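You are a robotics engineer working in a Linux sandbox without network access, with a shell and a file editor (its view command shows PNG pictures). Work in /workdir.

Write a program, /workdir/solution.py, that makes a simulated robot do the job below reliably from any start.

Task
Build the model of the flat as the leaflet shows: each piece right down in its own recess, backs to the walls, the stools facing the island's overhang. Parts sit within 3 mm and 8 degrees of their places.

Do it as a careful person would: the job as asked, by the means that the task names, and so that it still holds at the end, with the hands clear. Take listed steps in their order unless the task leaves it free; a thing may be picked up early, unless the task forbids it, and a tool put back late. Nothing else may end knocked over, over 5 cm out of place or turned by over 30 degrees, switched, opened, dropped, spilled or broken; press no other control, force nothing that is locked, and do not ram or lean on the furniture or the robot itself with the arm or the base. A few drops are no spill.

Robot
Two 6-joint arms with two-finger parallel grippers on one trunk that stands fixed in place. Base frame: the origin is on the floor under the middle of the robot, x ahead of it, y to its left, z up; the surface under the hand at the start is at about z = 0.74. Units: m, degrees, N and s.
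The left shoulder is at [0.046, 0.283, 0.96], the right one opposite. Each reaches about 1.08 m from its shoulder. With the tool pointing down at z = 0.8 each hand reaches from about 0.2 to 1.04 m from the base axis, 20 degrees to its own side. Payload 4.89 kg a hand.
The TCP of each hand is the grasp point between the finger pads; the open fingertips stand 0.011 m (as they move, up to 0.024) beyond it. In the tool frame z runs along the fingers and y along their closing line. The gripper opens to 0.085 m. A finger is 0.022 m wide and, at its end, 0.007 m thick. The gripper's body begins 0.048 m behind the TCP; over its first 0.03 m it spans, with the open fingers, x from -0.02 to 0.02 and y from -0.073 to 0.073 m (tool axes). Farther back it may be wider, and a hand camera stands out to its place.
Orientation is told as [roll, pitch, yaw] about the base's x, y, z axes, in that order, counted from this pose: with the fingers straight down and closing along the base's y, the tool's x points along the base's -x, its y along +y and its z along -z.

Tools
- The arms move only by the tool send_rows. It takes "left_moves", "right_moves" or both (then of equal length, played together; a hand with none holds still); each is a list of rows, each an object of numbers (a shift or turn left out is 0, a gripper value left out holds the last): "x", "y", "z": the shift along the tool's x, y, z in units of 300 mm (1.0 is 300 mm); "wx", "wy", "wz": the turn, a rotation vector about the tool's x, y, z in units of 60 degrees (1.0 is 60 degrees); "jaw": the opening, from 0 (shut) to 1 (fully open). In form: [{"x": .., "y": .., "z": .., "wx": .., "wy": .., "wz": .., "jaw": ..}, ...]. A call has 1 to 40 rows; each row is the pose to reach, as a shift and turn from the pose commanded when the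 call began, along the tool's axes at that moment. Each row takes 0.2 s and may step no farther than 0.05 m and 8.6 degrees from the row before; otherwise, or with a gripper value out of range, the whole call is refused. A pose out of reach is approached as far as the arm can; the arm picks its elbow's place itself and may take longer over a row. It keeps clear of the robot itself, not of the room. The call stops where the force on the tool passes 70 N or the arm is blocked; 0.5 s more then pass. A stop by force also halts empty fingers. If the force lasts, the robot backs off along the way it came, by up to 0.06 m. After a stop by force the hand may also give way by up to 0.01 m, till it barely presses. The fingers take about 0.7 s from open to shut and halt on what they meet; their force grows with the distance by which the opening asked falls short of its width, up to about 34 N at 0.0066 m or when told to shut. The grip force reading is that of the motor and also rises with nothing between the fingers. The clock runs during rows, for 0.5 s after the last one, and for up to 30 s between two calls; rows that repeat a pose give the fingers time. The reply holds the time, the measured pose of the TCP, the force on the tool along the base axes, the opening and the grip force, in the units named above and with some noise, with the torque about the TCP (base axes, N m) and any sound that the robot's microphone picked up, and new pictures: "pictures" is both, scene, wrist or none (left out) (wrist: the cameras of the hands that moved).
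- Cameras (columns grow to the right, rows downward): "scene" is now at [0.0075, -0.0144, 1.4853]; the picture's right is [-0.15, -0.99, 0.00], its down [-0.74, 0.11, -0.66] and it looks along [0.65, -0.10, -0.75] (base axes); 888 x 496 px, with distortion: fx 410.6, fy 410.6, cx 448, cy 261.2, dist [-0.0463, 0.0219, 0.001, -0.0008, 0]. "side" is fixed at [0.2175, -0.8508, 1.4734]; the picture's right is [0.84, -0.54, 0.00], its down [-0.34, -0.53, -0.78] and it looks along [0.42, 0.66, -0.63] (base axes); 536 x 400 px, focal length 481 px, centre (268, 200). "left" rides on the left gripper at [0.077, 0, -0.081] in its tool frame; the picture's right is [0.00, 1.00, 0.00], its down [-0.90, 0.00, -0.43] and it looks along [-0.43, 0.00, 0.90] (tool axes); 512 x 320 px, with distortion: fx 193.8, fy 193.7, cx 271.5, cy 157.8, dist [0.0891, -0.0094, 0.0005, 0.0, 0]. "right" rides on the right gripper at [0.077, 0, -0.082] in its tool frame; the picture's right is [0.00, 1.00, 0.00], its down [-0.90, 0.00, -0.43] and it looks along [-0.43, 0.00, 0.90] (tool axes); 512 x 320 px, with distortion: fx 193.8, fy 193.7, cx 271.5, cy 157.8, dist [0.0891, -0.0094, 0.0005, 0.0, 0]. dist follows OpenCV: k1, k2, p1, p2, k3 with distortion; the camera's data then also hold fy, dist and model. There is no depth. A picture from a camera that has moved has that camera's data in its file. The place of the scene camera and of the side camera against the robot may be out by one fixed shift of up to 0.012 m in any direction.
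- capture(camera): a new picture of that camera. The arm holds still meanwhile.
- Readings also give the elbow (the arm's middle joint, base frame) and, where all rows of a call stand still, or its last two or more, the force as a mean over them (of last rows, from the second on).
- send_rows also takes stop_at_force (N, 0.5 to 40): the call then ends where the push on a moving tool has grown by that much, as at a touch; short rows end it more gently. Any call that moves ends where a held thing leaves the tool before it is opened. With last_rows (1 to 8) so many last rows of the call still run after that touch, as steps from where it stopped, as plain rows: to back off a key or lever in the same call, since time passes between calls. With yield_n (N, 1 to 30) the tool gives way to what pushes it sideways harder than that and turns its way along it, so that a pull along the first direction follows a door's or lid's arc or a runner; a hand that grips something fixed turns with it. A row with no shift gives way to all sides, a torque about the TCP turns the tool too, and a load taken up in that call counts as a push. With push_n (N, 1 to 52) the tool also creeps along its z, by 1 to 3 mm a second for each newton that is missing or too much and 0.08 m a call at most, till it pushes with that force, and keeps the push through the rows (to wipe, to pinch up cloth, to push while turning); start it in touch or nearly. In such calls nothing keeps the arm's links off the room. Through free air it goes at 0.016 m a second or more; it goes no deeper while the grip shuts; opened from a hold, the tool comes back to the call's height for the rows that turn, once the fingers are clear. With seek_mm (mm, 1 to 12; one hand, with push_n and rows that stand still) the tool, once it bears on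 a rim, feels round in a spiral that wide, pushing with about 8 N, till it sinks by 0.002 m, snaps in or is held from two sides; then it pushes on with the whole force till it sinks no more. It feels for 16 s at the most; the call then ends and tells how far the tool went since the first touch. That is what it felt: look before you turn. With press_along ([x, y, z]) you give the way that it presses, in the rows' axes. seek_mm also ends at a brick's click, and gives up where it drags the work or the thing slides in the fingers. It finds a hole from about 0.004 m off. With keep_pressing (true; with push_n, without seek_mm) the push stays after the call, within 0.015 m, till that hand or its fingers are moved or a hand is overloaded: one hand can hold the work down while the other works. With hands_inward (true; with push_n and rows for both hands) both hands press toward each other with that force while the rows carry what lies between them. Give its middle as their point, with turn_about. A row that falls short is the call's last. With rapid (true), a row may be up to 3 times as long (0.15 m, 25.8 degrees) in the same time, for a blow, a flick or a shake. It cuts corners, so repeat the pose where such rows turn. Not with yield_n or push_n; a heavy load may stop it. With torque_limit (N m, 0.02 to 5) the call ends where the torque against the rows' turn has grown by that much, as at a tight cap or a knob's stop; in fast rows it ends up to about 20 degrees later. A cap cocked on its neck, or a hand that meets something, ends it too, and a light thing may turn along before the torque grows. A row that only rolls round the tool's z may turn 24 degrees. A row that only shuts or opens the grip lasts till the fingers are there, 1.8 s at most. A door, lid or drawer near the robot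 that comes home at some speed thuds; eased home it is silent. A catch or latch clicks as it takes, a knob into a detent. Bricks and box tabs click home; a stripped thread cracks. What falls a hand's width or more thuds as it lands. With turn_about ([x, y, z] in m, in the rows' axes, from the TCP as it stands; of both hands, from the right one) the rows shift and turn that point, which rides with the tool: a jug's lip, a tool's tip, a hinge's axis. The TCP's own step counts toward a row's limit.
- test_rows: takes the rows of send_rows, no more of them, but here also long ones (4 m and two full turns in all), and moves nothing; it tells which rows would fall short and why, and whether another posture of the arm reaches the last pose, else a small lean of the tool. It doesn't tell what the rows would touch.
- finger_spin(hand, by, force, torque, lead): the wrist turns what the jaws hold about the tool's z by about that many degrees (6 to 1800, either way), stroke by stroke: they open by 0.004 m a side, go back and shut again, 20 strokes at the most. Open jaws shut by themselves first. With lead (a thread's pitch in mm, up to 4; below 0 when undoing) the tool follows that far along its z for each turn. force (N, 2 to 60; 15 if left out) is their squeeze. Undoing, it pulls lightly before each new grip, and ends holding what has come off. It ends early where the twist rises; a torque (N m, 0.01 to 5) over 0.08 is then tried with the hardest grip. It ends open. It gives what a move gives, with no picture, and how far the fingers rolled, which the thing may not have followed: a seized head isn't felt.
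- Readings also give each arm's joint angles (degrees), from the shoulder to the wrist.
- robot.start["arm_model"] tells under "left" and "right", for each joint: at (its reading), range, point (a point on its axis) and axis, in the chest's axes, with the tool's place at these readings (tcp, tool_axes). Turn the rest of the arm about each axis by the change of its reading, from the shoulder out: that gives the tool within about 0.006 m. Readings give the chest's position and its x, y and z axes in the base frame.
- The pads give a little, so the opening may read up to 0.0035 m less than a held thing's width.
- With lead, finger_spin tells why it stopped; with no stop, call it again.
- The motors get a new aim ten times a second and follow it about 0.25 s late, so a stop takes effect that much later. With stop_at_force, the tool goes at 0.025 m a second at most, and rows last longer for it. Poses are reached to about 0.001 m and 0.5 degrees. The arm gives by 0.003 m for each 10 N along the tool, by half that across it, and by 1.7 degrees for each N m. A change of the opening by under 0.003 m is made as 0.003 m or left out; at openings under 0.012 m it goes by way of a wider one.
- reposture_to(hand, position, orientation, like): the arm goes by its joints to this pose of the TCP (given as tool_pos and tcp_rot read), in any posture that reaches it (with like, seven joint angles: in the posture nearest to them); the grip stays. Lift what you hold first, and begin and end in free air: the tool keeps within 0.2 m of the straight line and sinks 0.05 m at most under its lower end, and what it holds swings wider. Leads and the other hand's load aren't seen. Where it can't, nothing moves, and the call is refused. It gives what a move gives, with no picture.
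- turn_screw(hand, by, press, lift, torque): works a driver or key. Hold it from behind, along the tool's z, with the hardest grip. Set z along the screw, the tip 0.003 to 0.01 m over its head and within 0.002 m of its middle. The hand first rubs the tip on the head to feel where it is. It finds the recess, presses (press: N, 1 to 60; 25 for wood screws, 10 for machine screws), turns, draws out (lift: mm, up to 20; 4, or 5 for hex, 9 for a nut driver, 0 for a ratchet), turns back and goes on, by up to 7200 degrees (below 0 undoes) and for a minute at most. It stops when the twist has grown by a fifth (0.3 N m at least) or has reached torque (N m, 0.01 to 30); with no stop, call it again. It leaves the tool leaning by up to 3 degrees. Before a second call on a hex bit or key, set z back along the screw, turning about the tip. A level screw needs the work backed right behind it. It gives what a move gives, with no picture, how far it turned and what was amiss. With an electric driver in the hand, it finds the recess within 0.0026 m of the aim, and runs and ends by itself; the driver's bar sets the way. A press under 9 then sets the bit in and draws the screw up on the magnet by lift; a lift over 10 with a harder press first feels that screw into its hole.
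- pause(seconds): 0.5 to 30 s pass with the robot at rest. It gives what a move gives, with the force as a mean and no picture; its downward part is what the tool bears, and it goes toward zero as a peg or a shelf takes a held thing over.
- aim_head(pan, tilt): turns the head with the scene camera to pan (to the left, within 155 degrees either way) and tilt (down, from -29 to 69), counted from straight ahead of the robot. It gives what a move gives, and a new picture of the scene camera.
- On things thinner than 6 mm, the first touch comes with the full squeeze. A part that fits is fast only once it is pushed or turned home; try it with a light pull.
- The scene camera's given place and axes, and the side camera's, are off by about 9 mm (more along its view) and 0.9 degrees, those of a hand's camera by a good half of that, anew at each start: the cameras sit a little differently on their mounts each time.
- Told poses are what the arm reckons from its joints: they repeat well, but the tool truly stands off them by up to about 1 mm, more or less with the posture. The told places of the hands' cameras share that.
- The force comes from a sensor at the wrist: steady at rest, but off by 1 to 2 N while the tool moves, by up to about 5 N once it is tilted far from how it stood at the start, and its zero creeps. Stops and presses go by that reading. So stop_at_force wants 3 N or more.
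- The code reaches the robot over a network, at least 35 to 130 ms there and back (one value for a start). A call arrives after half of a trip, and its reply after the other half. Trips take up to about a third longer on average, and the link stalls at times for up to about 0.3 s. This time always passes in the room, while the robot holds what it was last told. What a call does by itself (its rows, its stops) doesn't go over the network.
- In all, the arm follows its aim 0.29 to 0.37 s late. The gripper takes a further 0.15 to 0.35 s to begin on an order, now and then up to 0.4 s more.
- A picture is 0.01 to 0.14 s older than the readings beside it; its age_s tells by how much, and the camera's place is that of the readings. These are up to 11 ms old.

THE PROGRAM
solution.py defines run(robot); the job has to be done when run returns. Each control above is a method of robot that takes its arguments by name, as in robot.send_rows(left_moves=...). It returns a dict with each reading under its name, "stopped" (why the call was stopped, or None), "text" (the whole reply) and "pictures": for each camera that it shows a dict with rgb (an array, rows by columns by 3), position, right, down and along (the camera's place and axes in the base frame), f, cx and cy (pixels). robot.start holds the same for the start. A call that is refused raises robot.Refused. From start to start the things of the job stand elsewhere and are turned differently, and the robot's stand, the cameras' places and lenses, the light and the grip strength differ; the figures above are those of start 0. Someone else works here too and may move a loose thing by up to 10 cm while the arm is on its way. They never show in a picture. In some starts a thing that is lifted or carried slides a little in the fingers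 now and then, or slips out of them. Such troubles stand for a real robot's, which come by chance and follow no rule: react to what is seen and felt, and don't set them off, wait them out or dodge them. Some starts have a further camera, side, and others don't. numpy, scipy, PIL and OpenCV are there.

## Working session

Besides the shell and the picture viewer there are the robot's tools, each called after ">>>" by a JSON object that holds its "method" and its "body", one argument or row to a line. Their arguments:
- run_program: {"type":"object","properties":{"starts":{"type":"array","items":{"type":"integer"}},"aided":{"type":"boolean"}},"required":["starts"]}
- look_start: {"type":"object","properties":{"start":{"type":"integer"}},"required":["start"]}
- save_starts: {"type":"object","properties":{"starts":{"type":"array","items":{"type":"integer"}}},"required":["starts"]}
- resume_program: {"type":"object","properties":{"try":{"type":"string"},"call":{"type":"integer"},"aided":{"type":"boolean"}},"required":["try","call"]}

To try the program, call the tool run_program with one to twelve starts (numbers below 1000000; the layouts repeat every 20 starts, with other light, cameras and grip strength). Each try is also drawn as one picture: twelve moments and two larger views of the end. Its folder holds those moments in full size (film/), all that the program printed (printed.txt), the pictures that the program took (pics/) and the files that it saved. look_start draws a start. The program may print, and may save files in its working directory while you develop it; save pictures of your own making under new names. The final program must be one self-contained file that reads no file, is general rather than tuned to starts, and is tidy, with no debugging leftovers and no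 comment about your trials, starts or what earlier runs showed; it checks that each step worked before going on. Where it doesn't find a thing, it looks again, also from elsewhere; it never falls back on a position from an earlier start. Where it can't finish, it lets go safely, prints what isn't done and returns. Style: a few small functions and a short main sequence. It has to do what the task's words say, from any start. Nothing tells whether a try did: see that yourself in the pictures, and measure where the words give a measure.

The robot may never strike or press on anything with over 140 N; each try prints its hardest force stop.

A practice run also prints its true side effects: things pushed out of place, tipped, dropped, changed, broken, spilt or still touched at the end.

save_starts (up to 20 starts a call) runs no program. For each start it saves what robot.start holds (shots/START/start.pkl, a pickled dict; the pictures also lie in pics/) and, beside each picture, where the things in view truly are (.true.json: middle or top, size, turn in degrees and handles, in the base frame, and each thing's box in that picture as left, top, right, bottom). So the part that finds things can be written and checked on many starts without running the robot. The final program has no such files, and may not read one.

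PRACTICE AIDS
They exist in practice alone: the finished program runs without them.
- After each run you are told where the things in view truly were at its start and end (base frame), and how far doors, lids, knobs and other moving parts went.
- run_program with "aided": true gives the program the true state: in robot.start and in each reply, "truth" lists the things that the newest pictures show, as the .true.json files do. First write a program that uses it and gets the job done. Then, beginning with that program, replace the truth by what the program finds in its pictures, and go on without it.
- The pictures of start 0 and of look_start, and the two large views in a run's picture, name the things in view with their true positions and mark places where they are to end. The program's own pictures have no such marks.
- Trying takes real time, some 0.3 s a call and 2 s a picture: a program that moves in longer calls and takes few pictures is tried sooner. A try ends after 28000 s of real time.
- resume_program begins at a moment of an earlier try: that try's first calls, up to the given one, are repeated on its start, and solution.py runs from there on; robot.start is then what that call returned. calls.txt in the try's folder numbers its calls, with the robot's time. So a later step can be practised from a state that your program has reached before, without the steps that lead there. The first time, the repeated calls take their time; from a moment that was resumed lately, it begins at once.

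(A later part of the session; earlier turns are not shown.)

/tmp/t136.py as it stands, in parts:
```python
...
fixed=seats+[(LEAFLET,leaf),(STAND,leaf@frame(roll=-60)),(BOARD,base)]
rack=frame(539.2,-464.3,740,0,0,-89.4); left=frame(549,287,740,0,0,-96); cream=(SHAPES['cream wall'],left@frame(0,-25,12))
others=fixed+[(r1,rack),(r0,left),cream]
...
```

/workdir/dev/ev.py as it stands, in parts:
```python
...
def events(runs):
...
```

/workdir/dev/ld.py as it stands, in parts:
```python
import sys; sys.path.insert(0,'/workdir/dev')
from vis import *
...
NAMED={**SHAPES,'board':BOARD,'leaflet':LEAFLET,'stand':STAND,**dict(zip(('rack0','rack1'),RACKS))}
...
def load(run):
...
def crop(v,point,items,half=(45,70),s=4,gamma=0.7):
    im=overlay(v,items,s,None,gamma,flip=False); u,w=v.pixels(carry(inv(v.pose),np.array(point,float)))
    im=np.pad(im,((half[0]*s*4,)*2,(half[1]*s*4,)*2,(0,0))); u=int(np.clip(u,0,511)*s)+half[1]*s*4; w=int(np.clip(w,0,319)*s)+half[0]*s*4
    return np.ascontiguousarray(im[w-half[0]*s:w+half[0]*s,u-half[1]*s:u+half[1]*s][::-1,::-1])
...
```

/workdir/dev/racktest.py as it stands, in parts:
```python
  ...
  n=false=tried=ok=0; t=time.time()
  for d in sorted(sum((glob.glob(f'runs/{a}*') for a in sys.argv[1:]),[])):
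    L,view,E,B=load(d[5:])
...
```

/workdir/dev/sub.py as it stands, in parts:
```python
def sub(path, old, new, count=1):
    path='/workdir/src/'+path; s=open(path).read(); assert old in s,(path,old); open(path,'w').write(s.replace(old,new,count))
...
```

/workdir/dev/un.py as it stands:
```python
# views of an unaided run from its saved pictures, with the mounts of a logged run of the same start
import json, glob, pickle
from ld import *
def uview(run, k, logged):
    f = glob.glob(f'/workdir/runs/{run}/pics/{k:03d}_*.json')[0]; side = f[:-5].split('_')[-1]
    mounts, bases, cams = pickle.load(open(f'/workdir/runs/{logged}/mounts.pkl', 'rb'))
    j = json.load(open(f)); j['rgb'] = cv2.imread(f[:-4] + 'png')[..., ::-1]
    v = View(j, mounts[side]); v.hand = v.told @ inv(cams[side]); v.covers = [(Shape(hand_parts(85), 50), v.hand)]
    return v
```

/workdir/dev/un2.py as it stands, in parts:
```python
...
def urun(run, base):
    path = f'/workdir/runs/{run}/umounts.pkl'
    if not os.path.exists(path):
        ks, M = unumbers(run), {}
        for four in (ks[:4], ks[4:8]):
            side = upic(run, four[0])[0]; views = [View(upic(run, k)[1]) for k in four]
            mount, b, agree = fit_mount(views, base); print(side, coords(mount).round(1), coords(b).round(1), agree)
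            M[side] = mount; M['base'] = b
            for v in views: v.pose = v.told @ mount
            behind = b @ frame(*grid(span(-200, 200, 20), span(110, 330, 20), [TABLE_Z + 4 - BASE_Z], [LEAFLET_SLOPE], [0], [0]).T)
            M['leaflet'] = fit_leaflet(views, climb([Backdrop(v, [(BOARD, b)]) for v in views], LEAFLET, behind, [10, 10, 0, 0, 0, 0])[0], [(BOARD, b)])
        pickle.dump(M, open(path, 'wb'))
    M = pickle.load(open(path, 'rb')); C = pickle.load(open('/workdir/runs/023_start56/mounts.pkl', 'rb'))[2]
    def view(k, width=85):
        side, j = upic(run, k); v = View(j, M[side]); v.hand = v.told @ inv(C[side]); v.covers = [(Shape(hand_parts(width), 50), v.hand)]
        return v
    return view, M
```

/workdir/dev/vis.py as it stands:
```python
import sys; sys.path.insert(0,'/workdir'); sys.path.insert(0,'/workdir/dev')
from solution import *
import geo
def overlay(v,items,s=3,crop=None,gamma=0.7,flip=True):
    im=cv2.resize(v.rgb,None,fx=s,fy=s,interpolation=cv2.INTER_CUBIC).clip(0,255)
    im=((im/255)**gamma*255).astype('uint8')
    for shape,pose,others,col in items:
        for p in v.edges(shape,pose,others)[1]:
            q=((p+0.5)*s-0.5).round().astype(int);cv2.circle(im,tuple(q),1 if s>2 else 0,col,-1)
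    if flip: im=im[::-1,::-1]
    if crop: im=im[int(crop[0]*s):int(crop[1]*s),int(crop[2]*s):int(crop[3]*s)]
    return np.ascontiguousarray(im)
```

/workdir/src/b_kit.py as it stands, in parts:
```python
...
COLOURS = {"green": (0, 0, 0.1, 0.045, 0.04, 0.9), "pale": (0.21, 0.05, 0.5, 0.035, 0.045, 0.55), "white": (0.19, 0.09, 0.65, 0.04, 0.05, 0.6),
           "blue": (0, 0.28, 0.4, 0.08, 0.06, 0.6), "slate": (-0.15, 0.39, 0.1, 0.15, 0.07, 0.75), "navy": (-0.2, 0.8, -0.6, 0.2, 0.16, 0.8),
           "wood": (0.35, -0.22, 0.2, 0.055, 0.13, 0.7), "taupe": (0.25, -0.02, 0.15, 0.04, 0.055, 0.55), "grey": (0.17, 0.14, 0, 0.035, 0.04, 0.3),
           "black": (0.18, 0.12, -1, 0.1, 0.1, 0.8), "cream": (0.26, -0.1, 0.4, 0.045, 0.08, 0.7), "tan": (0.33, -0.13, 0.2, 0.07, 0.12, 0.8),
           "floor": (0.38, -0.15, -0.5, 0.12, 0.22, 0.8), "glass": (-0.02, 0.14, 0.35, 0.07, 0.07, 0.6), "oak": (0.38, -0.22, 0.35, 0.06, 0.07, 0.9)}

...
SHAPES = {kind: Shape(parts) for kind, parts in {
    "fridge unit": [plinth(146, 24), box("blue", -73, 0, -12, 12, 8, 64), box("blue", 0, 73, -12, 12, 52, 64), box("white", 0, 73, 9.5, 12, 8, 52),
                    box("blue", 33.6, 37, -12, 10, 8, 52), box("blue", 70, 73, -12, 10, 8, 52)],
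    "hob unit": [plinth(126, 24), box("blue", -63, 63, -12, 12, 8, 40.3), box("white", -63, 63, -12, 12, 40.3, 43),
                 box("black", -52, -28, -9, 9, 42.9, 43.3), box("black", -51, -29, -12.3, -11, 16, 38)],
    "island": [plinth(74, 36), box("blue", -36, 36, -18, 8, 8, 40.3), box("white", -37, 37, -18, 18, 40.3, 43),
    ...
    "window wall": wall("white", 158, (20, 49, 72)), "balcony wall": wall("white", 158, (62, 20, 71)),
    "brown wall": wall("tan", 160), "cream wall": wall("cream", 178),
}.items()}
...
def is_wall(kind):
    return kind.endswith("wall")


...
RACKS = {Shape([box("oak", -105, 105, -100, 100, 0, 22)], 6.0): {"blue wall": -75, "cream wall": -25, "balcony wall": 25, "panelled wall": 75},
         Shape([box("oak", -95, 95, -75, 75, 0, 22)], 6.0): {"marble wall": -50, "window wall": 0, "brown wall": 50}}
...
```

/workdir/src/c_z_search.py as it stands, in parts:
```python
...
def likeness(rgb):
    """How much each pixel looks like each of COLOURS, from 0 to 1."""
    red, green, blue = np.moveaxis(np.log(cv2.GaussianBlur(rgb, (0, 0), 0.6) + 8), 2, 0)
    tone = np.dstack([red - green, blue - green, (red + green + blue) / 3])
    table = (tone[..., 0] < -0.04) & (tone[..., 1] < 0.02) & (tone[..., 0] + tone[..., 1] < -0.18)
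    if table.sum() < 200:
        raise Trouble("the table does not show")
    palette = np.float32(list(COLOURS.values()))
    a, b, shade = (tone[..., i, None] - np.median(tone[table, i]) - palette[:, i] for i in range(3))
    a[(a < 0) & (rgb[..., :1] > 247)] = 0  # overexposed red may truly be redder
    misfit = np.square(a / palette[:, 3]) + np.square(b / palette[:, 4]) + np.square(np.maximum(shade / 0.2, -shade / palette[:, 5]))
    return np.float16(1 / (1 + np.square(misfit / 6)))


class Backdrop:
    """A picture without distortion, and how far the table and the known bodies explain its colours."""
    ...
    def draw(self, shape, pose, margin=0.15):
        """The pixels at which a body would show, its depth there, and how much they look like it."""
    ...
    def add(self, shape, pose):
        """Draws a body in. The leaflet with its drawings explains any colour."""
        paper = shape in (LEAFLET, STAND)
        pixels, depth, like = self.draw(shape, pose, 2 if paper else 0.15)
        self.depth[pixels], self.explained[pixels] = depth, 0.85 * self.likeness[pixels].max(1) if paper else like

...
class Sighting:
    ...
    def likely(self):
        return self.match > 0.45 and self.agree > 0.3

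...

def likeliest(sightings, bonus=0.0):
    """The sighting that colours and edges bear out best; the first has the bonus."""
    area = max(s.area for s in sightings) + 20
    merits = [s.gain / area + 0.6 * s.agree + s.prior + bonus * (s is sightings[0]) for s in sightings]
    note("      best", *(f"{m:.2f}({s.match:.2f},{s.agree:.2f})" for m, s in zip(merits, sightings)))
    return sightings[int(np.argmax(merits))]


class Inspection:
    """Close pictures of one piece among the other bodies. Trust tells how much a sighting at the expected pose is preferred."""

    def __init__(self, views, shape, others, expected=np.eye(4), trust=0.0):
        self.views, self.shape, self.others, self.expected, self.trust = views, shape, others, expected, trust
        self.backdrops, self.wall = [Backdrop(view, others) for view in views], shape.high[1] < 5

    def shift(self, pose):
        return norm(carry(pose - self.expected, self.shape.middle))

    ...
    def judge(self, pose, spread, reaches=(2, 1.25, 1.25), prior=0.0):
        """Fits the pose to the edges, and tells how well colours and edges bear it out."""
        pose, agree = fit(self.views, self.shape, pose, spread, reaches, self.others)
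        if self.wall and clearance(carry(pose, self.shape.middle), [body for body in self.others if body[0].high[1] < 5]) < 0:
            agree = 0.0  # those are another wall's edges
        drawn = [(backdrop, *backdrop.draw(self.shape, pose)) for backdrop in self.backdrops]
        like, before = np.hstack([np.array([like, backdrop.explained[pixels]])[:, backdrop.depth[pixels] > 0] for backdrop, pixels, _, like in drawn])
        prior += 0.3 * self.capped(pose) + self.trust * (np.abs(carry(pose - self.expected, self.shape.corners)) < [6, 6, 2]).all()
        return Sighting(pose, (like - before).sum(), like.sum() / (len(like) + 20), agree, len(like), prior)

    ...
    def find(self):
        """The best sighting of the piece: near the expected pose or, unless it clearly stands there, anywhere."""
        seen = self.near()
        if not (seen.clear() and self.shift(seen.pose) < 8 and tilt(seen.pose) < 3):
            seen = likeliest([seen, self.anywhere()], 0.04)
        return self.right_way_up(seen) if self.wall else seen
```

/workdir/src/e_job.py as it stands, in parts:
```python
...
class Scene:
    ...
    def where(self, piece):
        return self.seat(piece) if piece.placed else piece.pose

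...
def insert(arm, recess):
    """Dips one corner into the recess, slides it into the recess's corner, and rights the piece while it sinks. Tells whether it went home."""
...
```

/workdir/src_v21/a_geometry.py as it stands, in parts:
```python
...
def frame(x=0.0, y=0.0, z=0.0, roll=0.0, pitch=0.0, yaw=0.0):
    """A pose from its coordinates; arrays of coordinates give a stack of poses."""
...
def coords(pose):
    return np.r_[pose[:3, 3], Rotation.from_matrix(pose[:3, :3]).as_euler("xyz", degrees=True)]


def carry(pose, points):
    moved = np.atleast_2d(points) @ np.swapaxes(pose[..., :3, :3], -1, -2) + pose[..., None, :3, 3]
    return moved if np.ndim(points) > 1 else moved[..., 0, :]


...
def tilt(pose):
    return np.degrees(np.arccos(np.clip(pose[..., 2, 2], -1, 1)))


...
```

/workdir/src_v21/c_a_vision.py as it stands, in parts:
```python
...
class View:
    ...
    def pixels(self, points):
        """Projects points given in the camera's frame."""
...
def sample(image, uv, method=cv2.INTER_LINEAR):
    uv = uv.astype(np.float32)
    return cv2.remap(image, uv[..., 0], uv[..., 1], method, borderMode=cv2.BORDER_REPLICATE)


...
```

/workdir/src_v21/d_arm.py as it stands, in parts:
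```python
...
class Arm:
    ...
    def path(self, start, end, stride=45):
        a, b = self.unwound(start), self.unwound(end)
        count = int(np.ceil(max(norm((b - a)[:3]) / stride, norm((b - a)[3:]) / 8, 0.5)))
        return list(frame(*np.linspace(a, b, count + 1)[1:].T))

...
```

View /workdir/view/t.png

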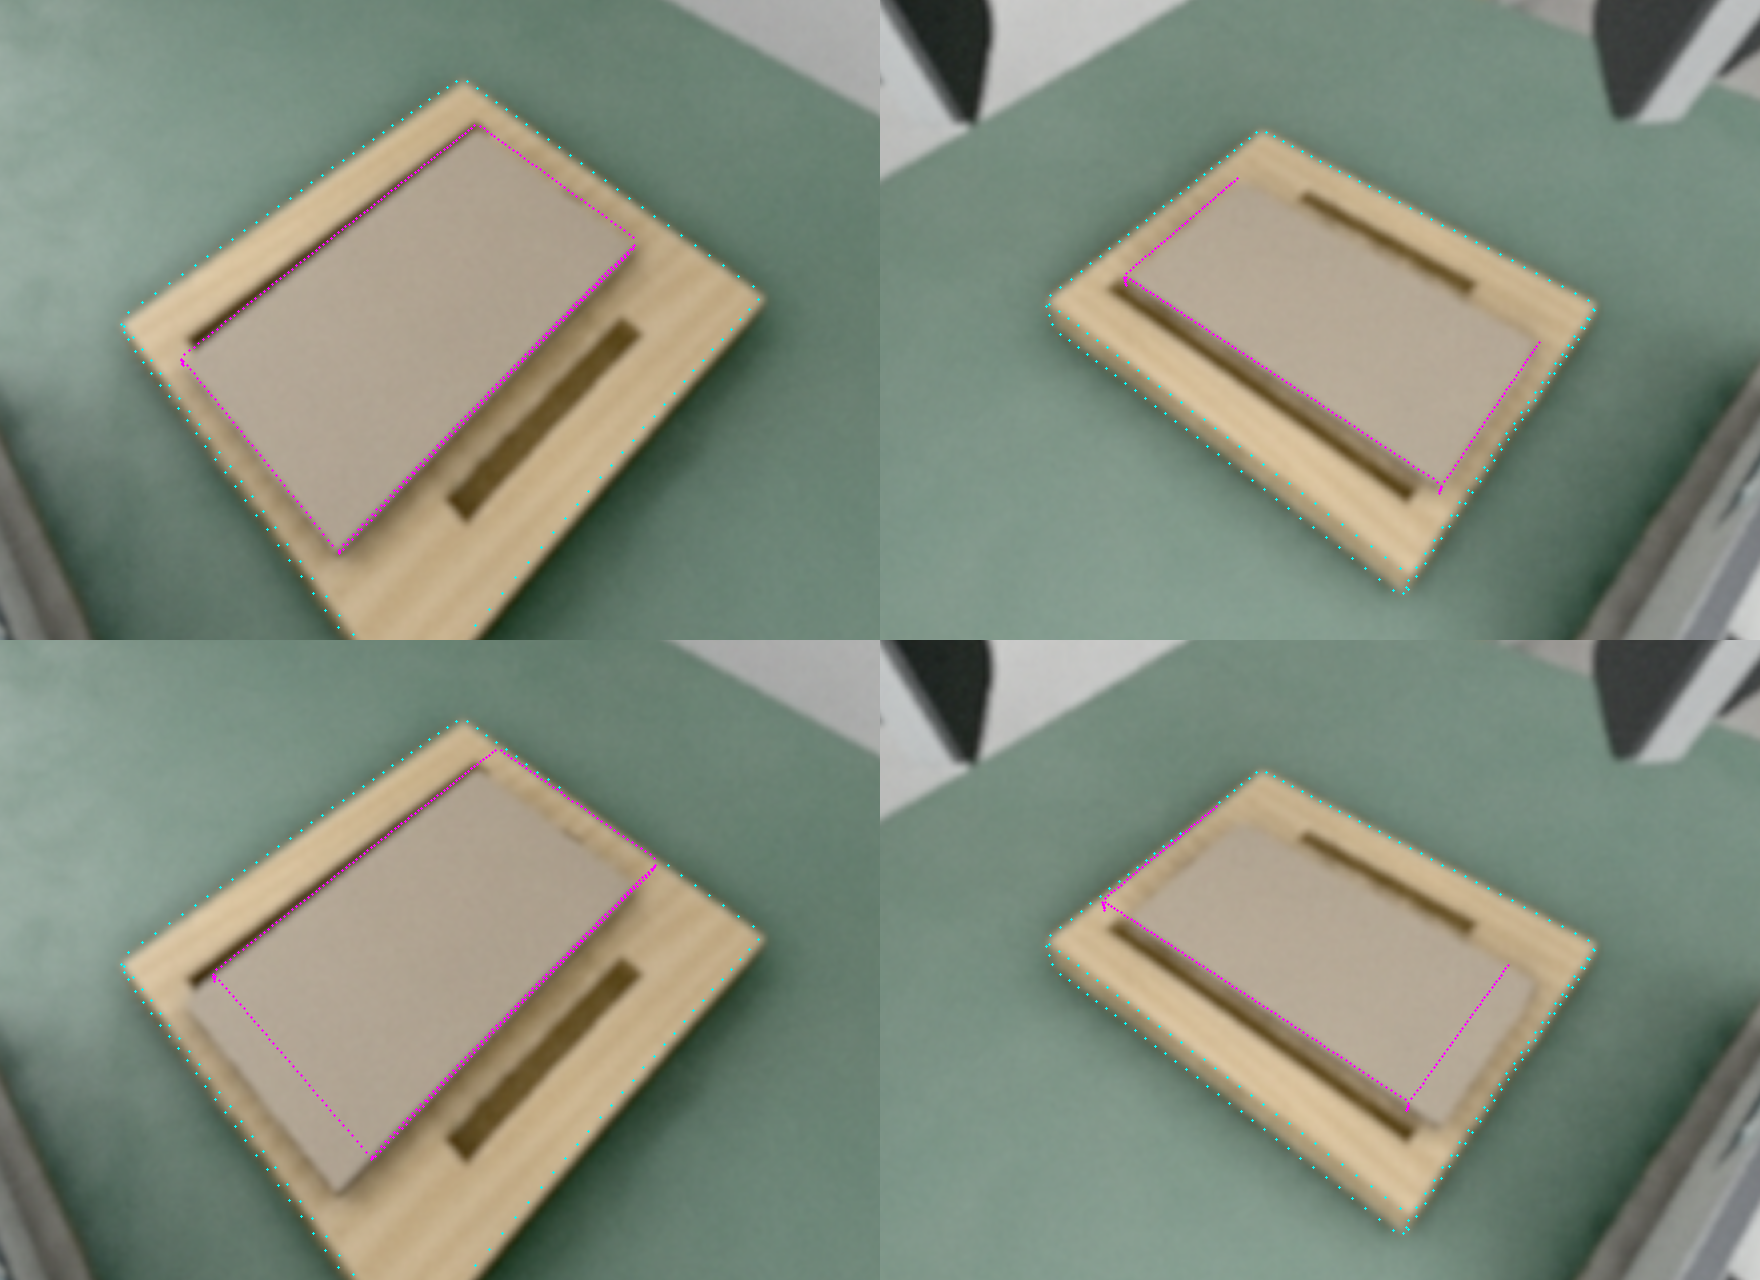

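```bash
cd /workdir; python - <<'EOF'
import sys; sys.path.insert(0,'dev')
from sub import *
sub('c_z_search.py','if body[0].high[1] < 5]) < 0:','if body[0].high[1] < 5]) < 2:')
EOF
./build.sh; cat > dev/regress.py <<'EOF'
import sys, glob; sys.path.insert(0,'/workdir/dev')
from ld import *
np.set_printoptions(suppress=True, precision=1, linewidth=200)
n=bad=0; t0=time.time()
for d in sorted(sum((glob.glob(f'runs/{a}*') for a in sys.argv[1:]),[])):
    if not os.path.exists(d+'/mounts.pkl'): continue
    L,view,E,B=load(d[5:]); done=set()
    for i,e in enumerate(E):
        k=e['kind']; sh=SHAPES[k]
        if not is_wall(k) or (e['placed'] and (k not in('brown wall','cream wall') or k in done)): continue
        if e['placed']: done.add(k)
        racked=any(s in RACKS and k in RACKS[s] and norm((p@frame(0,RACKS[s][k],12)-e['expected'])[:3,3])<8 and tilt(e['expected'])<3 for s,p in e['others'])
        s=Inspection([view(j) for j in e['pics']],sh,e['others'],e['expected'],0.12 if racked or e['placed'] else 0).find(); n+=1
        m=carry(s.pose,sh.middle); dm=norm(m-carry(e['pose'],sh.middle)); dt=abs(tilt(s.pose)-tilt(e['pose']))
        if dm>1.5 or dt>3 or not s.likely():
            bad+=1; tr=e.get('truth')
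            print(d[5:],i,e['pics'],k,'racked' if racked else '',f'moved {dm:.1f} tilt {tilt(e["pose"]):.0f}->{tilt(s.pose):.0f} m{s.match:.2f} a{s.agree:.2f}',
                  (f"err old {norm(carry(e['pose'],sh.middle)-1000*np.array(tr['centre'])):.1f} new {norm(m-1000*np.array(tr['centre'])):.1f} true tilt {tr.get('tilt',0)}" if tr else ''),flush=True)
    del L
print(n,'sightings',bad,'differ',round(time.time()-t0),'s')
EOF
export OMP_NUM_THREADS=1 OPENBLAS_NUM_THREADS=1; (timeout 560 python dev/regress.py 019 022_start48 022_start49 > /tmp/r1.txt 2>&1 &) ; timeout 560 python dev/regress.py 023 028 > /tmp/r2.txt 2>&1; sleep 5; cat /tmp/r1.txt /tmp/r2.txt
```

```text
019_start12 39 [153, 154] panelled wall  moved 10.1 tilt 0->0 m0.85 a0.64 err old 2.0 new 8.3 true tilt 0
019_start12 48 [177, 178] marble wall  moved 30.2 tilt 90->92 m0.95 a0.88 err old 29.4 new 3.1 true tilt 92
019_start12 49 [179, 180] marble wall  moved 4.3 tilt 92->88 m0.89 a0.50 err old 2.8 new 5.7 true tilt 92
019_start12 57 [205, 206] window wall  moved 2.4 tilt 90->90 m0.92 a0.89 err old 3.0 new 2.2 true tilt 90
019_start12 87 [283, 284] cream wall  moved 1.6 tilt 90->92 m0.96 a0.77 err old 3.9 new 2.6 true tilt 90
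019_start14 27 [128, 129] blue wall  moved 5.1 tilt 104->75 m0.94 a0.77 err old 2.6 new 5.6 true tilt 74
019_start14 41 [162, 163] window wall  moved 8.6 tilt 0->0 m0.88 a0.75 err old 4.3 new 4.7 true tilt 3
019_start14 46 [178, 179] balcony wall  moved 0.1 tilt 3->177 m0.80 a0.83 err old 2.3 new 2.4 true tilt 3
019_start14 47 [180, 181] balcony wall  moved 5.7 tilt 3->0 m0.81 a0.66 err old 1.5 new 5.6 true tilt 3
019_start14 55 [206, 207] cream wall  moved 3.0 tilt 6->3 m0.95 a0.69 err old 2.8 new 3.9 true tilt 7
019_start18 38 [159, 160] window wall  moved 4.5 tilt 4->0 m0.70 a0.56 err old 5.9 new 1.7 true tilt 0
019_start18 47 [185, 186] panelled wall  moved 0.2 tilt 68->112 m0.99 a0.82 err old 1.6 new 1.8 true tilt 68
019_start26 28 [128, 129] marble wall  moved 2.9 tilt 27->21 m0.89 a0.64 err old 1.5 new 3.7 true tilt 28
019_start26 69 [240, 241] cream wall  moved 6.4 tilt 114->111 m0.96 a0.90 err old 6.9 new 0.6 true tilt 69
023_start44 19 [99, 100] panelled wall  moved 3.1 tilt 91->91 m0.88 a0.92 err old 2.5 new 0.8 true tilt 90
023_start44 45 [167, 168] balcony wall racked moved 3.2 tilt 19->21 m0.76 a0.87 err old 2.6 new 0.9 true tilt 19
023_start44 49 [183, 184] brown wall  moved 2.2 tilt 0->0 m0.93 a0.73 
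023_start46 37 [139, 140] panelled wall  moved 10.6 tilt 135->135 m0.78 a0.66 err old 2.3 new 11.9 true tilt 46
023_start46 130 [343, 344] balcony wall racked moved 0.0 tilt 0->0 m0.43 a0.90 err old 0.7 new 0.7 true tilt 0
023_start46 149 [403, 404] cream wall racked moved 2.7 tilt 19->18 m0.91 a0.92 err old 2.7 new 0.2 true tilt 19
023_start52 43 [152, 153] panelled wall  moved 3.1 tilt 134->132 m0.94 a0.89 err old 1.8 new 3.7 true tilt 46
023_start52 154 [404, 405] cream wall racked moved 16.9 tilt 0->0 m0.82 a0.64 err old 0.9 new 17.6 true tilt 0
023_start55 70 [220, 221] blue wall  moved 2.3 tilt 90->90 m0.93 a0.79 err old 2.0 new 2.8 true tilt 90
023_start56 36 [142, 143] marble wall  moved 17.0 tilt 65->54 m0.87 a0.34 err old 256.1 new 251.0 true tilt 90
023_start56 60 [210, 211] cream wall racked moved 2.8 tilt 0->3 m0.82 a0.82 err old 2.5 new 2.5 true tilt 0
```

```bash
cd /workdir; mkdir -p /tmp/old; cp /tmp/old_dev.py /tmp/old/solution.py; cat > dev/cmp2.py <<'EOF'
import sys
if sys.argv[1]=='old':
    sys.path.insert(0,'/tmp/old'); import solution
sys.path.insert(0,'/workdir/dev')
from ld import *
print(solution.__file__)
for run,ids in (('019_start12',(39,49)),('019_start14',(27,46,47)),('023_start46',(37,130)),('023_start52',(154,)),('023_start56',(60,))):
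    L,view,E,B=load(run)
    for i in ids:
        e=E[i]; k=e['kind']; sh=SHAPES[k]; out=[]
        racked=any(s in RACKS and k in RACKS[s] and norm((p@frame(0,RACKS[s][k],12)-e['expected'])[:3,3])<8 and tilt(e['expected'])<3 for s,p in e['others'])
        for _ in range(4):
            s=Inspection([view(j) for j in e['pics']],sh,e['others'],e['expected'],0.12 if racked or e['placed'] else 0).find()
            out.append(f"{norm(carry(s.pose,sh.middle)-1000*np.array(e['truth']['centre'])):.1f}/t{tilt(s.pose):.0f}/m{s.match:.2f}a{s.agree:.2f}")
        print(run,i,k,*out,flush=True)
EOF
export OMP_NUM_THREADS=1 OPENBLAS_NUM_THREADS=1; (timeout 560 python dev/cmp2.py old > /tmp/r1.txt 2>&1 &) ; timeout 560 python dev/cmp2.py new > /tmp/r2.txt 2>&1; sleep 8; cat /tmp/r1.txt /tmp/r2.txt
```

```text
/tmp/old/solution.py
019_start12 39 panelled wall 8.7/t0/m0.85a0.64 2.2/t0/m0.88a0.78 2.3/t0/m0.88a0.79 2.0/t0/m0.88a0.78
019_start12 49 marble wall 2.8/t92/m0.96a0.86 5.1/t94/m0.95a0.58 5.3/t89/m0.95a0.62 10.5/t96/m0.84a0.72
019_start14 27 blue wall 1.8/t74/m0.94a0.75 2.9/t76/m0.94a0.75 2.6/t80/m0.92a0.64 9.9/t94/m0.93a0.65
019_start14 46 balcony wall 2.2/t177/m0.80a0.80 2.3/t177/m0.80a0.80 2.4/t3/m0.90a0.85 2.4/t177/m0.80a0.83
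019_start14 47 balcony wall 1.3/t3/m0.91a0.88 1.5/t3/m0.91a0.89 1.4/t3/m0.91a0.88 1.2/t3/m0.90a0.87
023_start46 37 panelled wall 3.1/t42/m0.86a0.81 2.9/t134/m0.86a0.78 2.5/t45/m0.86a0.78 3.2/t136/m0.88a0.89
023_start46 130 balcony wall 0.7/t0/m0.43a0.90 0.7/t0/m0.43a0.90 0.7/t0/m0.43a0.90 0.7/t0/m0.43a0.90
023_start52 154 cream wall 1.0/t0/m0.83a0.82 0.8/t0/m0.83a0.81 0.9/t0/m0.83a0.82 0.9/t0/m0.83a0.82
023_start56 60 cream wall 2.4/t0/m0.79a0.66 2.4/t0/m0.79a0.66 2.4/t0/m0.79a0.69 2.5/t0/m0.79a0.66
/workdir/solution.py
019_start12 39 panelled wall 2.0/t0/m0.88a0.78 0.9/t0/m0.88a0.68 2.2/t0/m0.88a0.78 2.1/t0/m0.88a0.78
019_start12 49 marble wall 2.8/t92/m0.96a0.84 6.2/t97/m0.91a0.59 6.8/t92/m0.95a0.55 29.2/t90/m0.86a0.54
019_start14 27 blue wall 2.5/t75/m0.94a0.73 2.3/t75/m0.94a0.70 9.2/t86/m0.94a0.57 1.8/t73/m0.94a0.75
019_start14 46 balcony wall 2.4/t177/m0.80a0.83 2.4/t3/m0.90a0.85 2.5/t177/m0.80a0.83 2.2/t177/m0.80a0.84
019_start14 47 balcony wall 1.6/t3/m0.91a0.88 1.5/t3/m0.91a0.89 1.4/t3/m0.91a0.88 1.4/t3/m0.91a0.88
023_start46 37 panelled wall 3.2/t42/m0.86a0.83 2.4/t133/m0.85a0.69 3.4/t138/m0.89a0.73 3.1/t42/m0.86a0.82
023_start46 130 balcony wall 0.7/t0/m0.43a0.90 0.7/t0/m0.43a0.90 0.7/t0/m0.43a0.90 0.7/t0/m0.43a0.90
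023_start52 154 cream wall 1.0/t0/m0.83a0.82 17.6/t0/m0.82a0.64 1.0/t0/m0.83a0.82 17.6/t0/m0.82a0.64
023_start56 60 cream wall 2.4/t3/m0.82a0.84 2.4/t0/m0.79a0.67 2.4/t0/m0.79a0.67 2.4/t0/m0.79a0.66
```

```bash
cd /workdir; dev/go <<'EOF'
np.set_printoptions(suppress=True, precision=1, linewidth=200)
L,view,E,B=load('023_start52'); e=E[154]; sh=SHAPES['cream wall']
rack=[p for s,p in e['others'] if s is NAMED['rack0']][0]
print('expected',coords(inv(rack)@e['expected']),'logged',coords(inv(rack)@e['pose']))
solution.note=print
vs=[view(j) for j in e['pics']]; rows=[]
for _ in range(4):
    ins=Inspection(vs,sh,e['others'],e['expected'],0.12); s=ins.find(); print('==>',coords(inv(rack)@s.pose),s.gain/s.area,s.area,s.prior)
    if abs(s.pose-e['pose']).max()>5 and not rows: rows.append(np.hstack([crop(v,carry(rack,r.middle),[(sh,s.pose,e['others'],(255,0,255)),(r,rack,[(sh,s.pose)],(0,255,255))],(80,110),4) for v in vs for r in [NAMED['rack0']]]))
cv2.imwrite('view/t.png',np.vstack(rows)[...,::-1])
EOF
```

```text
expected [  0. -25.  12.   0.   0.  -0.] logged [-14.5 -26.2  12.1  -0.    0.  178.1]
      best 0.84(0.82,0.64) 0.82(0.82,0.65) 0.71(0.83,0.62) 0.55(0.82,0.42) 0.57(0.81,0.44)
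      best 0.82(0.82,0.64) 0.34(0.82,0.31) 0.35(0.80,0.40) 0.29(0.76,0.55) 0.17(0.77,0.29) 0.35(0.79,0.44) 0.59(0.83,0.61) 0.25(0.76,0.39) 0.15(0.73,0.33)
      best 1.02(0.82,0.64) 0.69(0.87,0.59)
==> [  2.3 -26.7  12.1   0.   -0.   -1.6] 0.29239783 7478 0.093966421559453
      best 0.84(0.82,0.64) 0.71(0.83,0.60) 0.71(0.83,0.62) 0.54(0.82,0.40) 0.50(0.81,0.39)
      best 0.83(0.82,0.64) 0.33(0.79,0.35) 0.63(0.84,0.64) 0.29(0.76,0.55) 0.17(0.77,0.29) 0.35(0.79,0.44) 0.59(0.83,0.61) 0.25(0.76,0.39) 0.16(0.73,0.33)
      best 1.02(0.82,0.64) 0.69(0.87,0.59)
==> [  2.3 -26.7  12.1   0.   -0.   -1.6] 0.29239783 7478 0.093966421559453
      best 0.84(0.82,0.64) 0.84(0.83,0.82) 0.71(0.83,0.63) 0.55(0.82,0.42) 0.55(0.82,0.42)
      best 0.88(0.83,0.82) 0.88(0.83,0.82) 0.65(0.83,0.62) 0.30(0.76,0.55) 0.19(0.77,0.29) 0.37(0.79,0.44) 0.62(0.83,0.61) 0.27(0.76,0.39) 0.17(0.73,0.33)
      best 0.42(0.81,0.39) 0.64(0.83,0.63) 0.38(0.83,0.37) 0.28(0.79,0.17) 0.37(0.79,0.30) 0.41(0.82,0.31) 0.21(0.83,0.14) 0.33(0.78,0.27) 0.39(0.78,0.29) 0.53(0.88,0.33) 0.47(0.87,0.35) 0.31(0.82,0.22) 0.43(0.86,0.37) 0.39(0.82,0.27) 0.22(0.83,0.16) 0.30(0.82,0.21) 0.37(0.84,0.29) 0.14(0.49,0.14) 0.16(0.72,0.16) 0.09(0.58,0.15) 0.21(0.67,0.27)
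      best 0.74(0.83,0.63) 0.65(0.88,0.43) 0.58(0.89,0.34) 0.72(0.85,0.71) 0.61(0.84,0.55) 0.15(0.72,0.29) 0.16(0.72,0.27) 0.40(0.78,0.51) 0.59(0.80,0.70) 0.10(0.77,0.07) 0.14(0.75,0.28)
      best 0.94(0.83,0.82) 0.77(0.83,0.63)
      best 1.07(0.83,0.82) 0.84(0.87,0.74)
==> [-14.5 -26.2  12.1   0.   -0.   -1.9] 0.36970505 6984 -0.03871912509202957
      best 0.84(0.82,0.64) 0.83(0.83,0.80) 0.84(0.83,0.82) 0.54(0.82,0.41) 0.51(0.81,0.39)
      best 0.87(0.83,0.82) 0.87(0.83,0.81) 0.43(0.82,0.35) 0.30(0.76,0.55) 0.19(0.77,0.29) 0.37(0.79,0.44) 0.62(0.83,0.61) 0.27(0.76,0.39) 0.16(0.73,0.33)
      best 0.41(0.81,0.35) 0.76(0.83,0.82) 0.38(0.82,0.39) 0.30(0.82,0.26) 0.40(0.84,0.37) 0.39(0.83,0.34) 0.38(0.83,0.31) 0.28(0.80,0.18) 0.38(0.86,0.27) 0.51(0.87,0.29) 0.45(0.86,0.34) 0.28(0.85,0.21) 0.40(0.87,0.30) 0.32(0.83,0.23) 0.41(0.84,0.37) 0.36(0.74,0.37) 0.38(0.77,0.30) 0.35(0.78,0.18) 0.21(0.71,0.20) 0.10(0.71,0.09) 0.25(0.82,0.27)
      best 0.90(0.83,0.82) 0.71(0.88,0.49) 0.67(0.88,0.45) 0.68(0.84,0.64) 0.90(0.83,0.82) 0.17(0.72,0.29) 0.20(0.73,0.28) 0.49(0.78,0.59) 0.65(0.80,0.76) 0.24(0.78,0.20) 0.28(0.75,0.48)
      best 0.95(0.83,0.82) 0.91(0.83,0.82)
      best 1.07(0.83,0.82) 0.84(0.87,0.73)
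==> [-14.5 -26.2  12.1  -0.    0.  178.1] 0.36948502 6981 -0.03871912509202957
```

View /workdir/view/t.png

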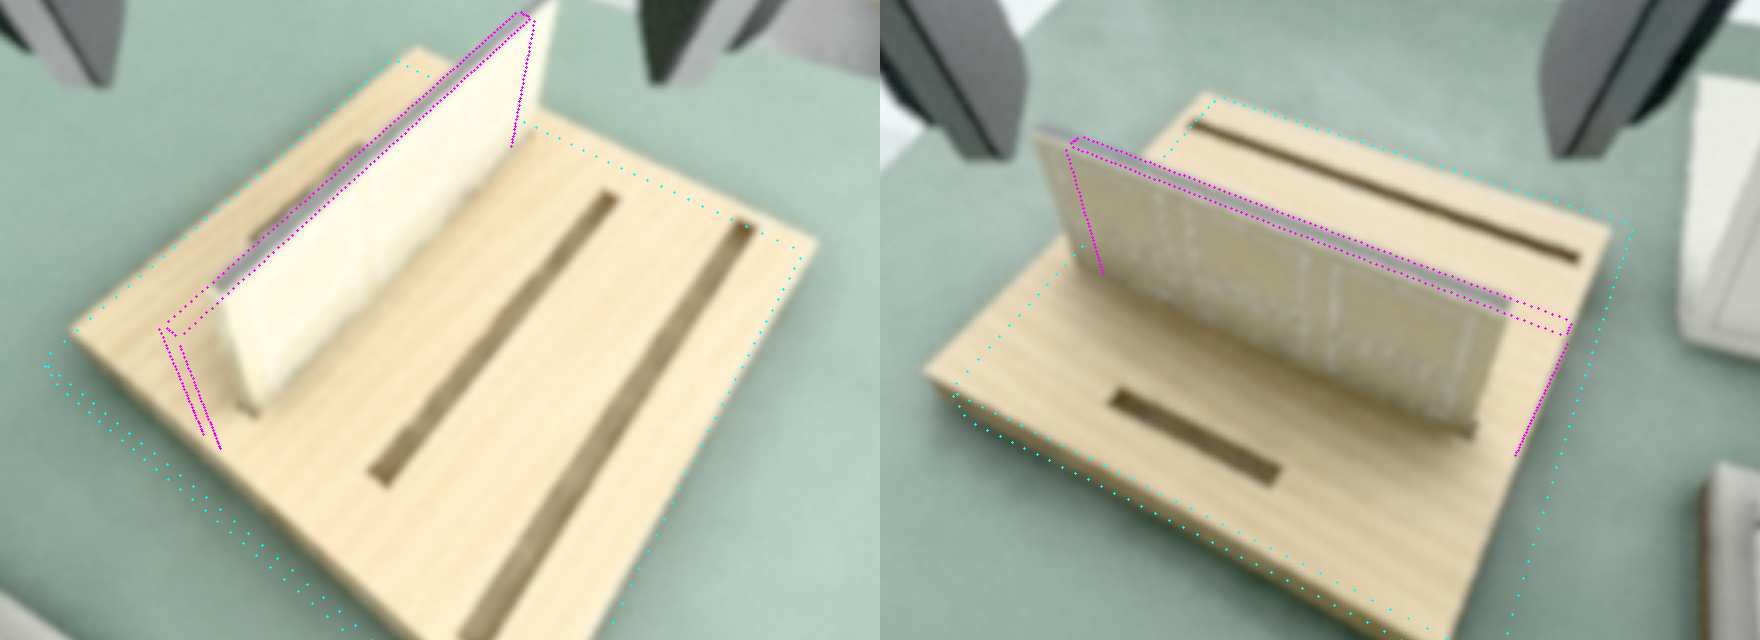

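```bash
cd /workdir; export OMP_NUM_THREADS=1 OPENBLAS_NUM_THREADS=1; (timeout 500 python dev/racktest.py 023_start52 023_start56 028 > /tmp/r1.txt 2>&1 &); timeout 560 dev/go <<'EOF'
import glob
np.set_printoptions(suppress=True, precision=2, linewidth=200)
C=list(COLOURS)
for d in sorted(glob.glob('runs/0[12]*')):
    if int(d[5:8]) not in (18,22,23,28) or not os.path.exists(d+'/events.pkl') or not os.path.exists(d+'/mounts.pkl'): continue
    L,view,E,B=load(d[5:]); out=[]
    for kind,name in (('panelled wall','rack0'),('cream wall','rack0'),('brown wall','rack1')):
        e=[e for e in E if e['kind']==kind][:1]
        if not e: continue
        e=e[0]; racks=[(s,p) for s,p in e['others'] if s is NAMED[name]]
        for k in e['pics'] if racks else ():
            v=view(k); b=Backdrop(v,[(s,p) for s,p in e['others'] if s not in RACKS]+[(SHAPES[e['kind']],e['pose'])])
            px=b.draw(*racks[0])[0]
            if len(px[0])>300: out.append('/'.join(f'{np.float32(b.likeness[px][:,C.index(c)]).mean()*100:.0f}' for c in ('wood','oak','tan')))
    print(d[5:],*out,flush=True)
EOF
cat /tmp/r1.txt
```

```text
018_start15 91/81/96 80/69/76 92/75/98 87/76/87 84/85/86 94/90/93
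018_start16 91/78/97 86/78/80 93/83/96 86/75/90 89/88/88 78/81/77
018_start19 90/78/97 86/78/79 83/68/90 88/78/87 85/84/83 94/92/94
018_start21 91/81/97 73/64/67 93/82/96 90/78/91 74/76/74 81/85/78
018_start24 83/74/76 79/67/73 94/84/96 83/76/84 84/82/83 91/88/91
022_start40 83/74/77 92/80/97 89/77/95 84/76/83 81/81/79 92/90/91
022_start41 91/80/97 79/71/74 89/76/89 93/84/95 82/84/80 71/79/69
022_start42 87/79/81 92/85/97 85/73/89 78/72/77 68/74/67 88/85/88
022_start47 91/84/93 79/71/76 86/76/85 93/87/96 92/92/92 64/78/62
022_start48 76/70/71 84/76/78 92/87/94 86/73/86 84/86/83 62/74/61
022_start49 90/75/97 81/70/76 92/77/95 77/69/77 94/91/94 84/83/81
022_start50 83/73/76 76/66/68 77/73/76 82/78/82 86/84/83 94/92/94
022_start53 94/86/98 78/69/72 74/71/73 83/77/84 86/84/84 95/93/95
022_start57 82/74/75 91/80/98 84/80/84 94/82/97 83/81/82 89/87/88
023_start43 90/83/95 94/87/95 93/87/96 84/82/87 88/86/88 83/83/81
023_start44 75/69/69 72/63/66 92/85/93 76/72/77 89/86/89 81/80/80
023_start45 90/78/97 93/87/91 86/76/85 89/74/96 94/91/94 89/87/87
023_start46 93/86/97 90/83/87 89/83/91 92/90/93 84/81/84 89/84/89
023_start51 92/80/98 78/69/73 92/79/96 83/76/83 85/87/85 79/84/77
023_start52 92/83/93 79/73/76 85/78/89 82/71/85 92/90/91 83/83/82
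023_start54 91/77/97 84/74/77 82/74/80 93/84/97 92/90/91 87/84/85
023_start55 93/84/96 83/74/80 96/87/98 89/78/90 91/88/88 91/89/90
023_start56 91/79/97 83/72/76 88/70/89 90/76/96 91/88/91 84/81/82
028_start60 84/74/78 91/81/97 90/77/96 83/74/83 80/80/79 90/87/90
028_start61 77/70/72 83/72/90 88/76/88 92/78/96 69/79/67 85/86/83
028_start66 92/85/86 92/85/96 82/74/82 90/87/92 83/81/82 88/83/88
028_start71 93/82/98 78/69/74 94/85/95 80/72/80 86/87/84 78/83/76
028_start75 92/82/96 82/71/78 89/70/96 79/71/80 89/86/87 88/86/86
028_start77 83/75/77 93/80/99 87/84/87 96/89/97 85/82/83 88/86/87
```

```bash
cd /workdir; cat /tmp/r1.txt; dev/go <<'EOF'
import glob
from un2 import *
np.set_printoptions(suppress=True, precision=2, linewidth=200)
def tones(v,b):
    rgb=sample(v.rgb,v.pixels(b.rays))
    red,green,blue=np.moveaxis(np.log(cv2.GaussianBlur(rgb,(0,0),.6)+8),2,0); tone=np.dstack([red-green,blue-green,(red+green+blue)/3])
    table=(tone[...,0]<-.04)&(tone[...,1]<.02)&(tone[...,0]+tone[...,1]<-.18)
    return np.dstack([tone-np.median(tone[table],0),rgb[...,0]])
R=[];W=[]
for d in sorted(glob.glob('runs/023*')+glob.glob('runs/028*')):
    L,view,E,B=load(d[5:])
    for kind,name in (('panelled wall','rack0'),('cream wall','rack0'),('brown wall','rack1')):
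        e=[e for e in E if e['kind']==kind][0]; racks=[(s,p) for s,p in e['others'] if s is NAMED[name]]
        for k in e['pics'] if racks else ():
            v=view(k); b=Backdrop(v,[(s,p) for s,p in e['others'] if s not in RACKS]+[(SHAPES[e['kind']],e['pose'])])
            px=b.draw(*racks[0])[0]; R.append(tones(v,b)[px][::10])
for run,i in (('016_start6',75),('019_start33',49)):
    L,view,E,B=load(run); e=E[i]
    for k in e['pics']:
        v=view(k); b=Backdrop(v,e['others']); W.append(tones(v,b)[b.draw(SHAPES[e['kind']],e['pose'])[0]])
view,M=urun('030_start136',None)
for k in (777,779):
    v=view(k); b=Backdrop(v); W.append(tones(v,b)[b.draw(SHAPES['brown wall'],frame(539.2,-464.3,740,0,0,-89.4)@frame(-7.6,45.3,26,90,0,1.1))[0]])
R=np.vstack(R); pickle.dump((R,W),open('/tmp/tones.pkl','wb'))
for lo in np.arange(-1.2,0.7,0.2):
    s=R[(R[:,2]>lo)&(R[:,2]<=lo+.2)]
    if len(s): print(f'{lo:.1f} {len(s)/len(R):.3f}','a',np.percentile(s[:,0],[5,25,50,75,95]),'b',np.percentile(s[:,1],[5,25,50,75,95]))
for w in W: print('wall a',np.percentile(w[:,0],[25,50,75]),'b',np.percentile(w[:,1],[25,50,75]),np.median(w[:,2]).round(2))
EOF
```

```text
-1.2 0.009 a [0.19 0.41 0.44 0.49 0.57] b [-0.92 -0.79 -0.69 -0.56 -0.29]
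-1.0 0.022 a [0.22 0.41 0.44 0.48 0.52] b [-0.76 -0.65 -0.56 -0.48 -0.26]
-0.8 0.044 a [0.26 0.39 0.42 0.46 0.5 ] b [-0.64 -0.52 -0.45 -0.39 -0.21]
-0.6 0.057 a [0.26 0.37 0.4  0.42 0.47] b [-0.5  -0.41 -0.35 -0.29 -0.17]
-0.4 0.067 a [0.19 0.36 0.38 0.4  0.44] b [-0.38 -0.32 -0.27 -0.22 -0.11]
-0.2 0.080 a [0.21 0.34 0.36 0.38 0.41] b [-0.29 -0.25 -0.21 -0.18 -0.09]
-0.0 0.159 a [0.25 0.32 0.35 0.37 0.39] b [-0.23 -0.2  -0.18 -0.15 -0.09]
0.2 0.402 a [0.25 0.31 0.33 0.36 0.38] b [-0.2  -0.17 -0.15 -0.13 -0.09]
0.4 0.157 a [0.25 0.33 0.35 0.37 0.4 ] b [-0.17 -0.15 -0.14 -0.11 -0.08]
0.6 0.001 a [0.25 0.31 0.33 0.34 0.39] b [-0.15 -0.13 -0.12 -0.09 -0.06]
wall a [0.3  0.31 0.32] b [-0.03 -0.02 -0.01] 0.21
wall a [0.32 0.32 0.34] b [-0.08 -0.04 -0.04] 0.11
wall a [0.3  0.31 0.31] b [-0.02 -0.02 -0.01] 0.29
wall a [0.27 0.28 0.28] b [-0.05 -0.04 -0.04] 0.14
wall a [0.35 0.35 0.36] b [-0.02 -0.01 -0.  ] 0.42
wall a [0.32 0.32 0.32] b [-0.03 -0.03 -0.03] 0.33
```

```bash
cd /workdir; pkill -f racktest; python - <<'EOF'
import sys; sys.path.insert(0,'dev')
from sub import *
sub('b_kit.py','"oak": (0.38, -0.22, 0.35, 0.06, 0.07, 0.9)','"oak": (0.36, -0.17, 0.35, 0.075, 0.045, 1.0)')
sub('c_z_search.py','''    misfit = np.square(a''','''    b[(b < 0) & (np.array(list(COLOURS)) == "oak")] /= 4  # the racks turn yellower in the shade, but never as grey as a wall
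    misfit = np.square(a''')
EOF
./build.sh; export OMP_NUM_THREADS=1 OPENBLAS_NUM_THREADS=1; (timeout 560 python -u dev/racktest.py 023_start52 028_start6 > /tmp/r1.txt 2>&1 &)
dev/go <<'EOF'
R,W=pickle.load(open('/tmp/tones.pkl','rb'))
def like(t,c):
    p=COLOURS[c]; a,b,s=(t[:,i]-p[i] for i in range(3)); a=np.where((a<0)&(t[:,3]>247),0,a)
    if c=='oak': b=np.where(b<0,b/4,b)
    m=(a/p[3])**2+(b/p[4])**2+np.maximum(s/.2,-s/p[5])**2; return 1/(1+(m/6)**2)
for t in [R]+W: print(*(f'{c} {like(t,c).mean():.2f}' for c in('wood','oak','tan','cream')))
EOF
sed -i 's/left=frame(549,287,740,0,0,-96)/left=frame(555.4,285.2,740,0,0,-96)/' /tmp/t136.py; dev/go < /tmp/t136.py
```

```text
wood 0.86 oak 0.89 tan 0.86 cream 0.55
wood 0.77 oak 0.27 tan 0.94 cream 0.82
wood 0.76 oak 0.39 tan 0.83 cream 0.65
wood 0.77 oak 0.21 tan 0.96 cream 0.88
wood 0.71 oak 0.29 tan 0.96 cream 0.97
wood 0.72 oak 0.21 tan 0.87 cream 0.54
wood 0.83 oak 0.33 tan 0.97 cream 0.81
find [-7.7 45.3 26.  90.  -0.   1.1] m0.90 a0.65 g0.64 area 9291
find [  -7.5   45.3   26.   -90.     0.  -179. ] m0.90 a0.65 g0.64 area 9283
find [  -7.7   45.3   26.   -90.     0.  -178.8] m0.90 a0.66 g0.64 area 9291
find [-7.5 45.2 26.  90.  -0.   1. ] m0.90 a0.67 g0.64 area 9282
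   found rack [552. 286. -98.] 67346 0.82
   found rack [ 537. -465.  -89.] 31475 0.63
   found rack [ 538. -447. -112.] 4413 0.37
{'r0': array([552.3, 285.5, -98.1]), 'r1': array([ 537.1, -465.1,  -89.2]), 'brown': array([ 538.1, -446.5, -112.1])}
sweep [  -9.3   44.8   26.   -90.    -0.  -178.9] m0.93 a0.68 g0.63 area 25914
26.588077068328857
   found rack [554. 286. -98.] 67346 0.82
   found rack [ 537. -465.  -89.] 31470 0.63
   found rack [ 539. -446. -112.] 4383 0.37
{'r0': array([553.9, 286. , -98.1]), 'r1': array([ 537. , -464.5,  -89.5]), 'brown': array([ 538.7, -446.4, -112.2])}
sweep [  -9.3   44.8   26.   -90.    -0.  -178.9] m0.93 a0.68 g0.63 area 25920
26.913089275360107
at cream [-750.6  -10.8   22.     0.    -0.    -6.7] m0.82 a0.68 g0.13 area 7329
at cream [-969.   113.3    4.   -90.    -0.    87.9] m0.24 a0.43 g0.22 area 1737
```

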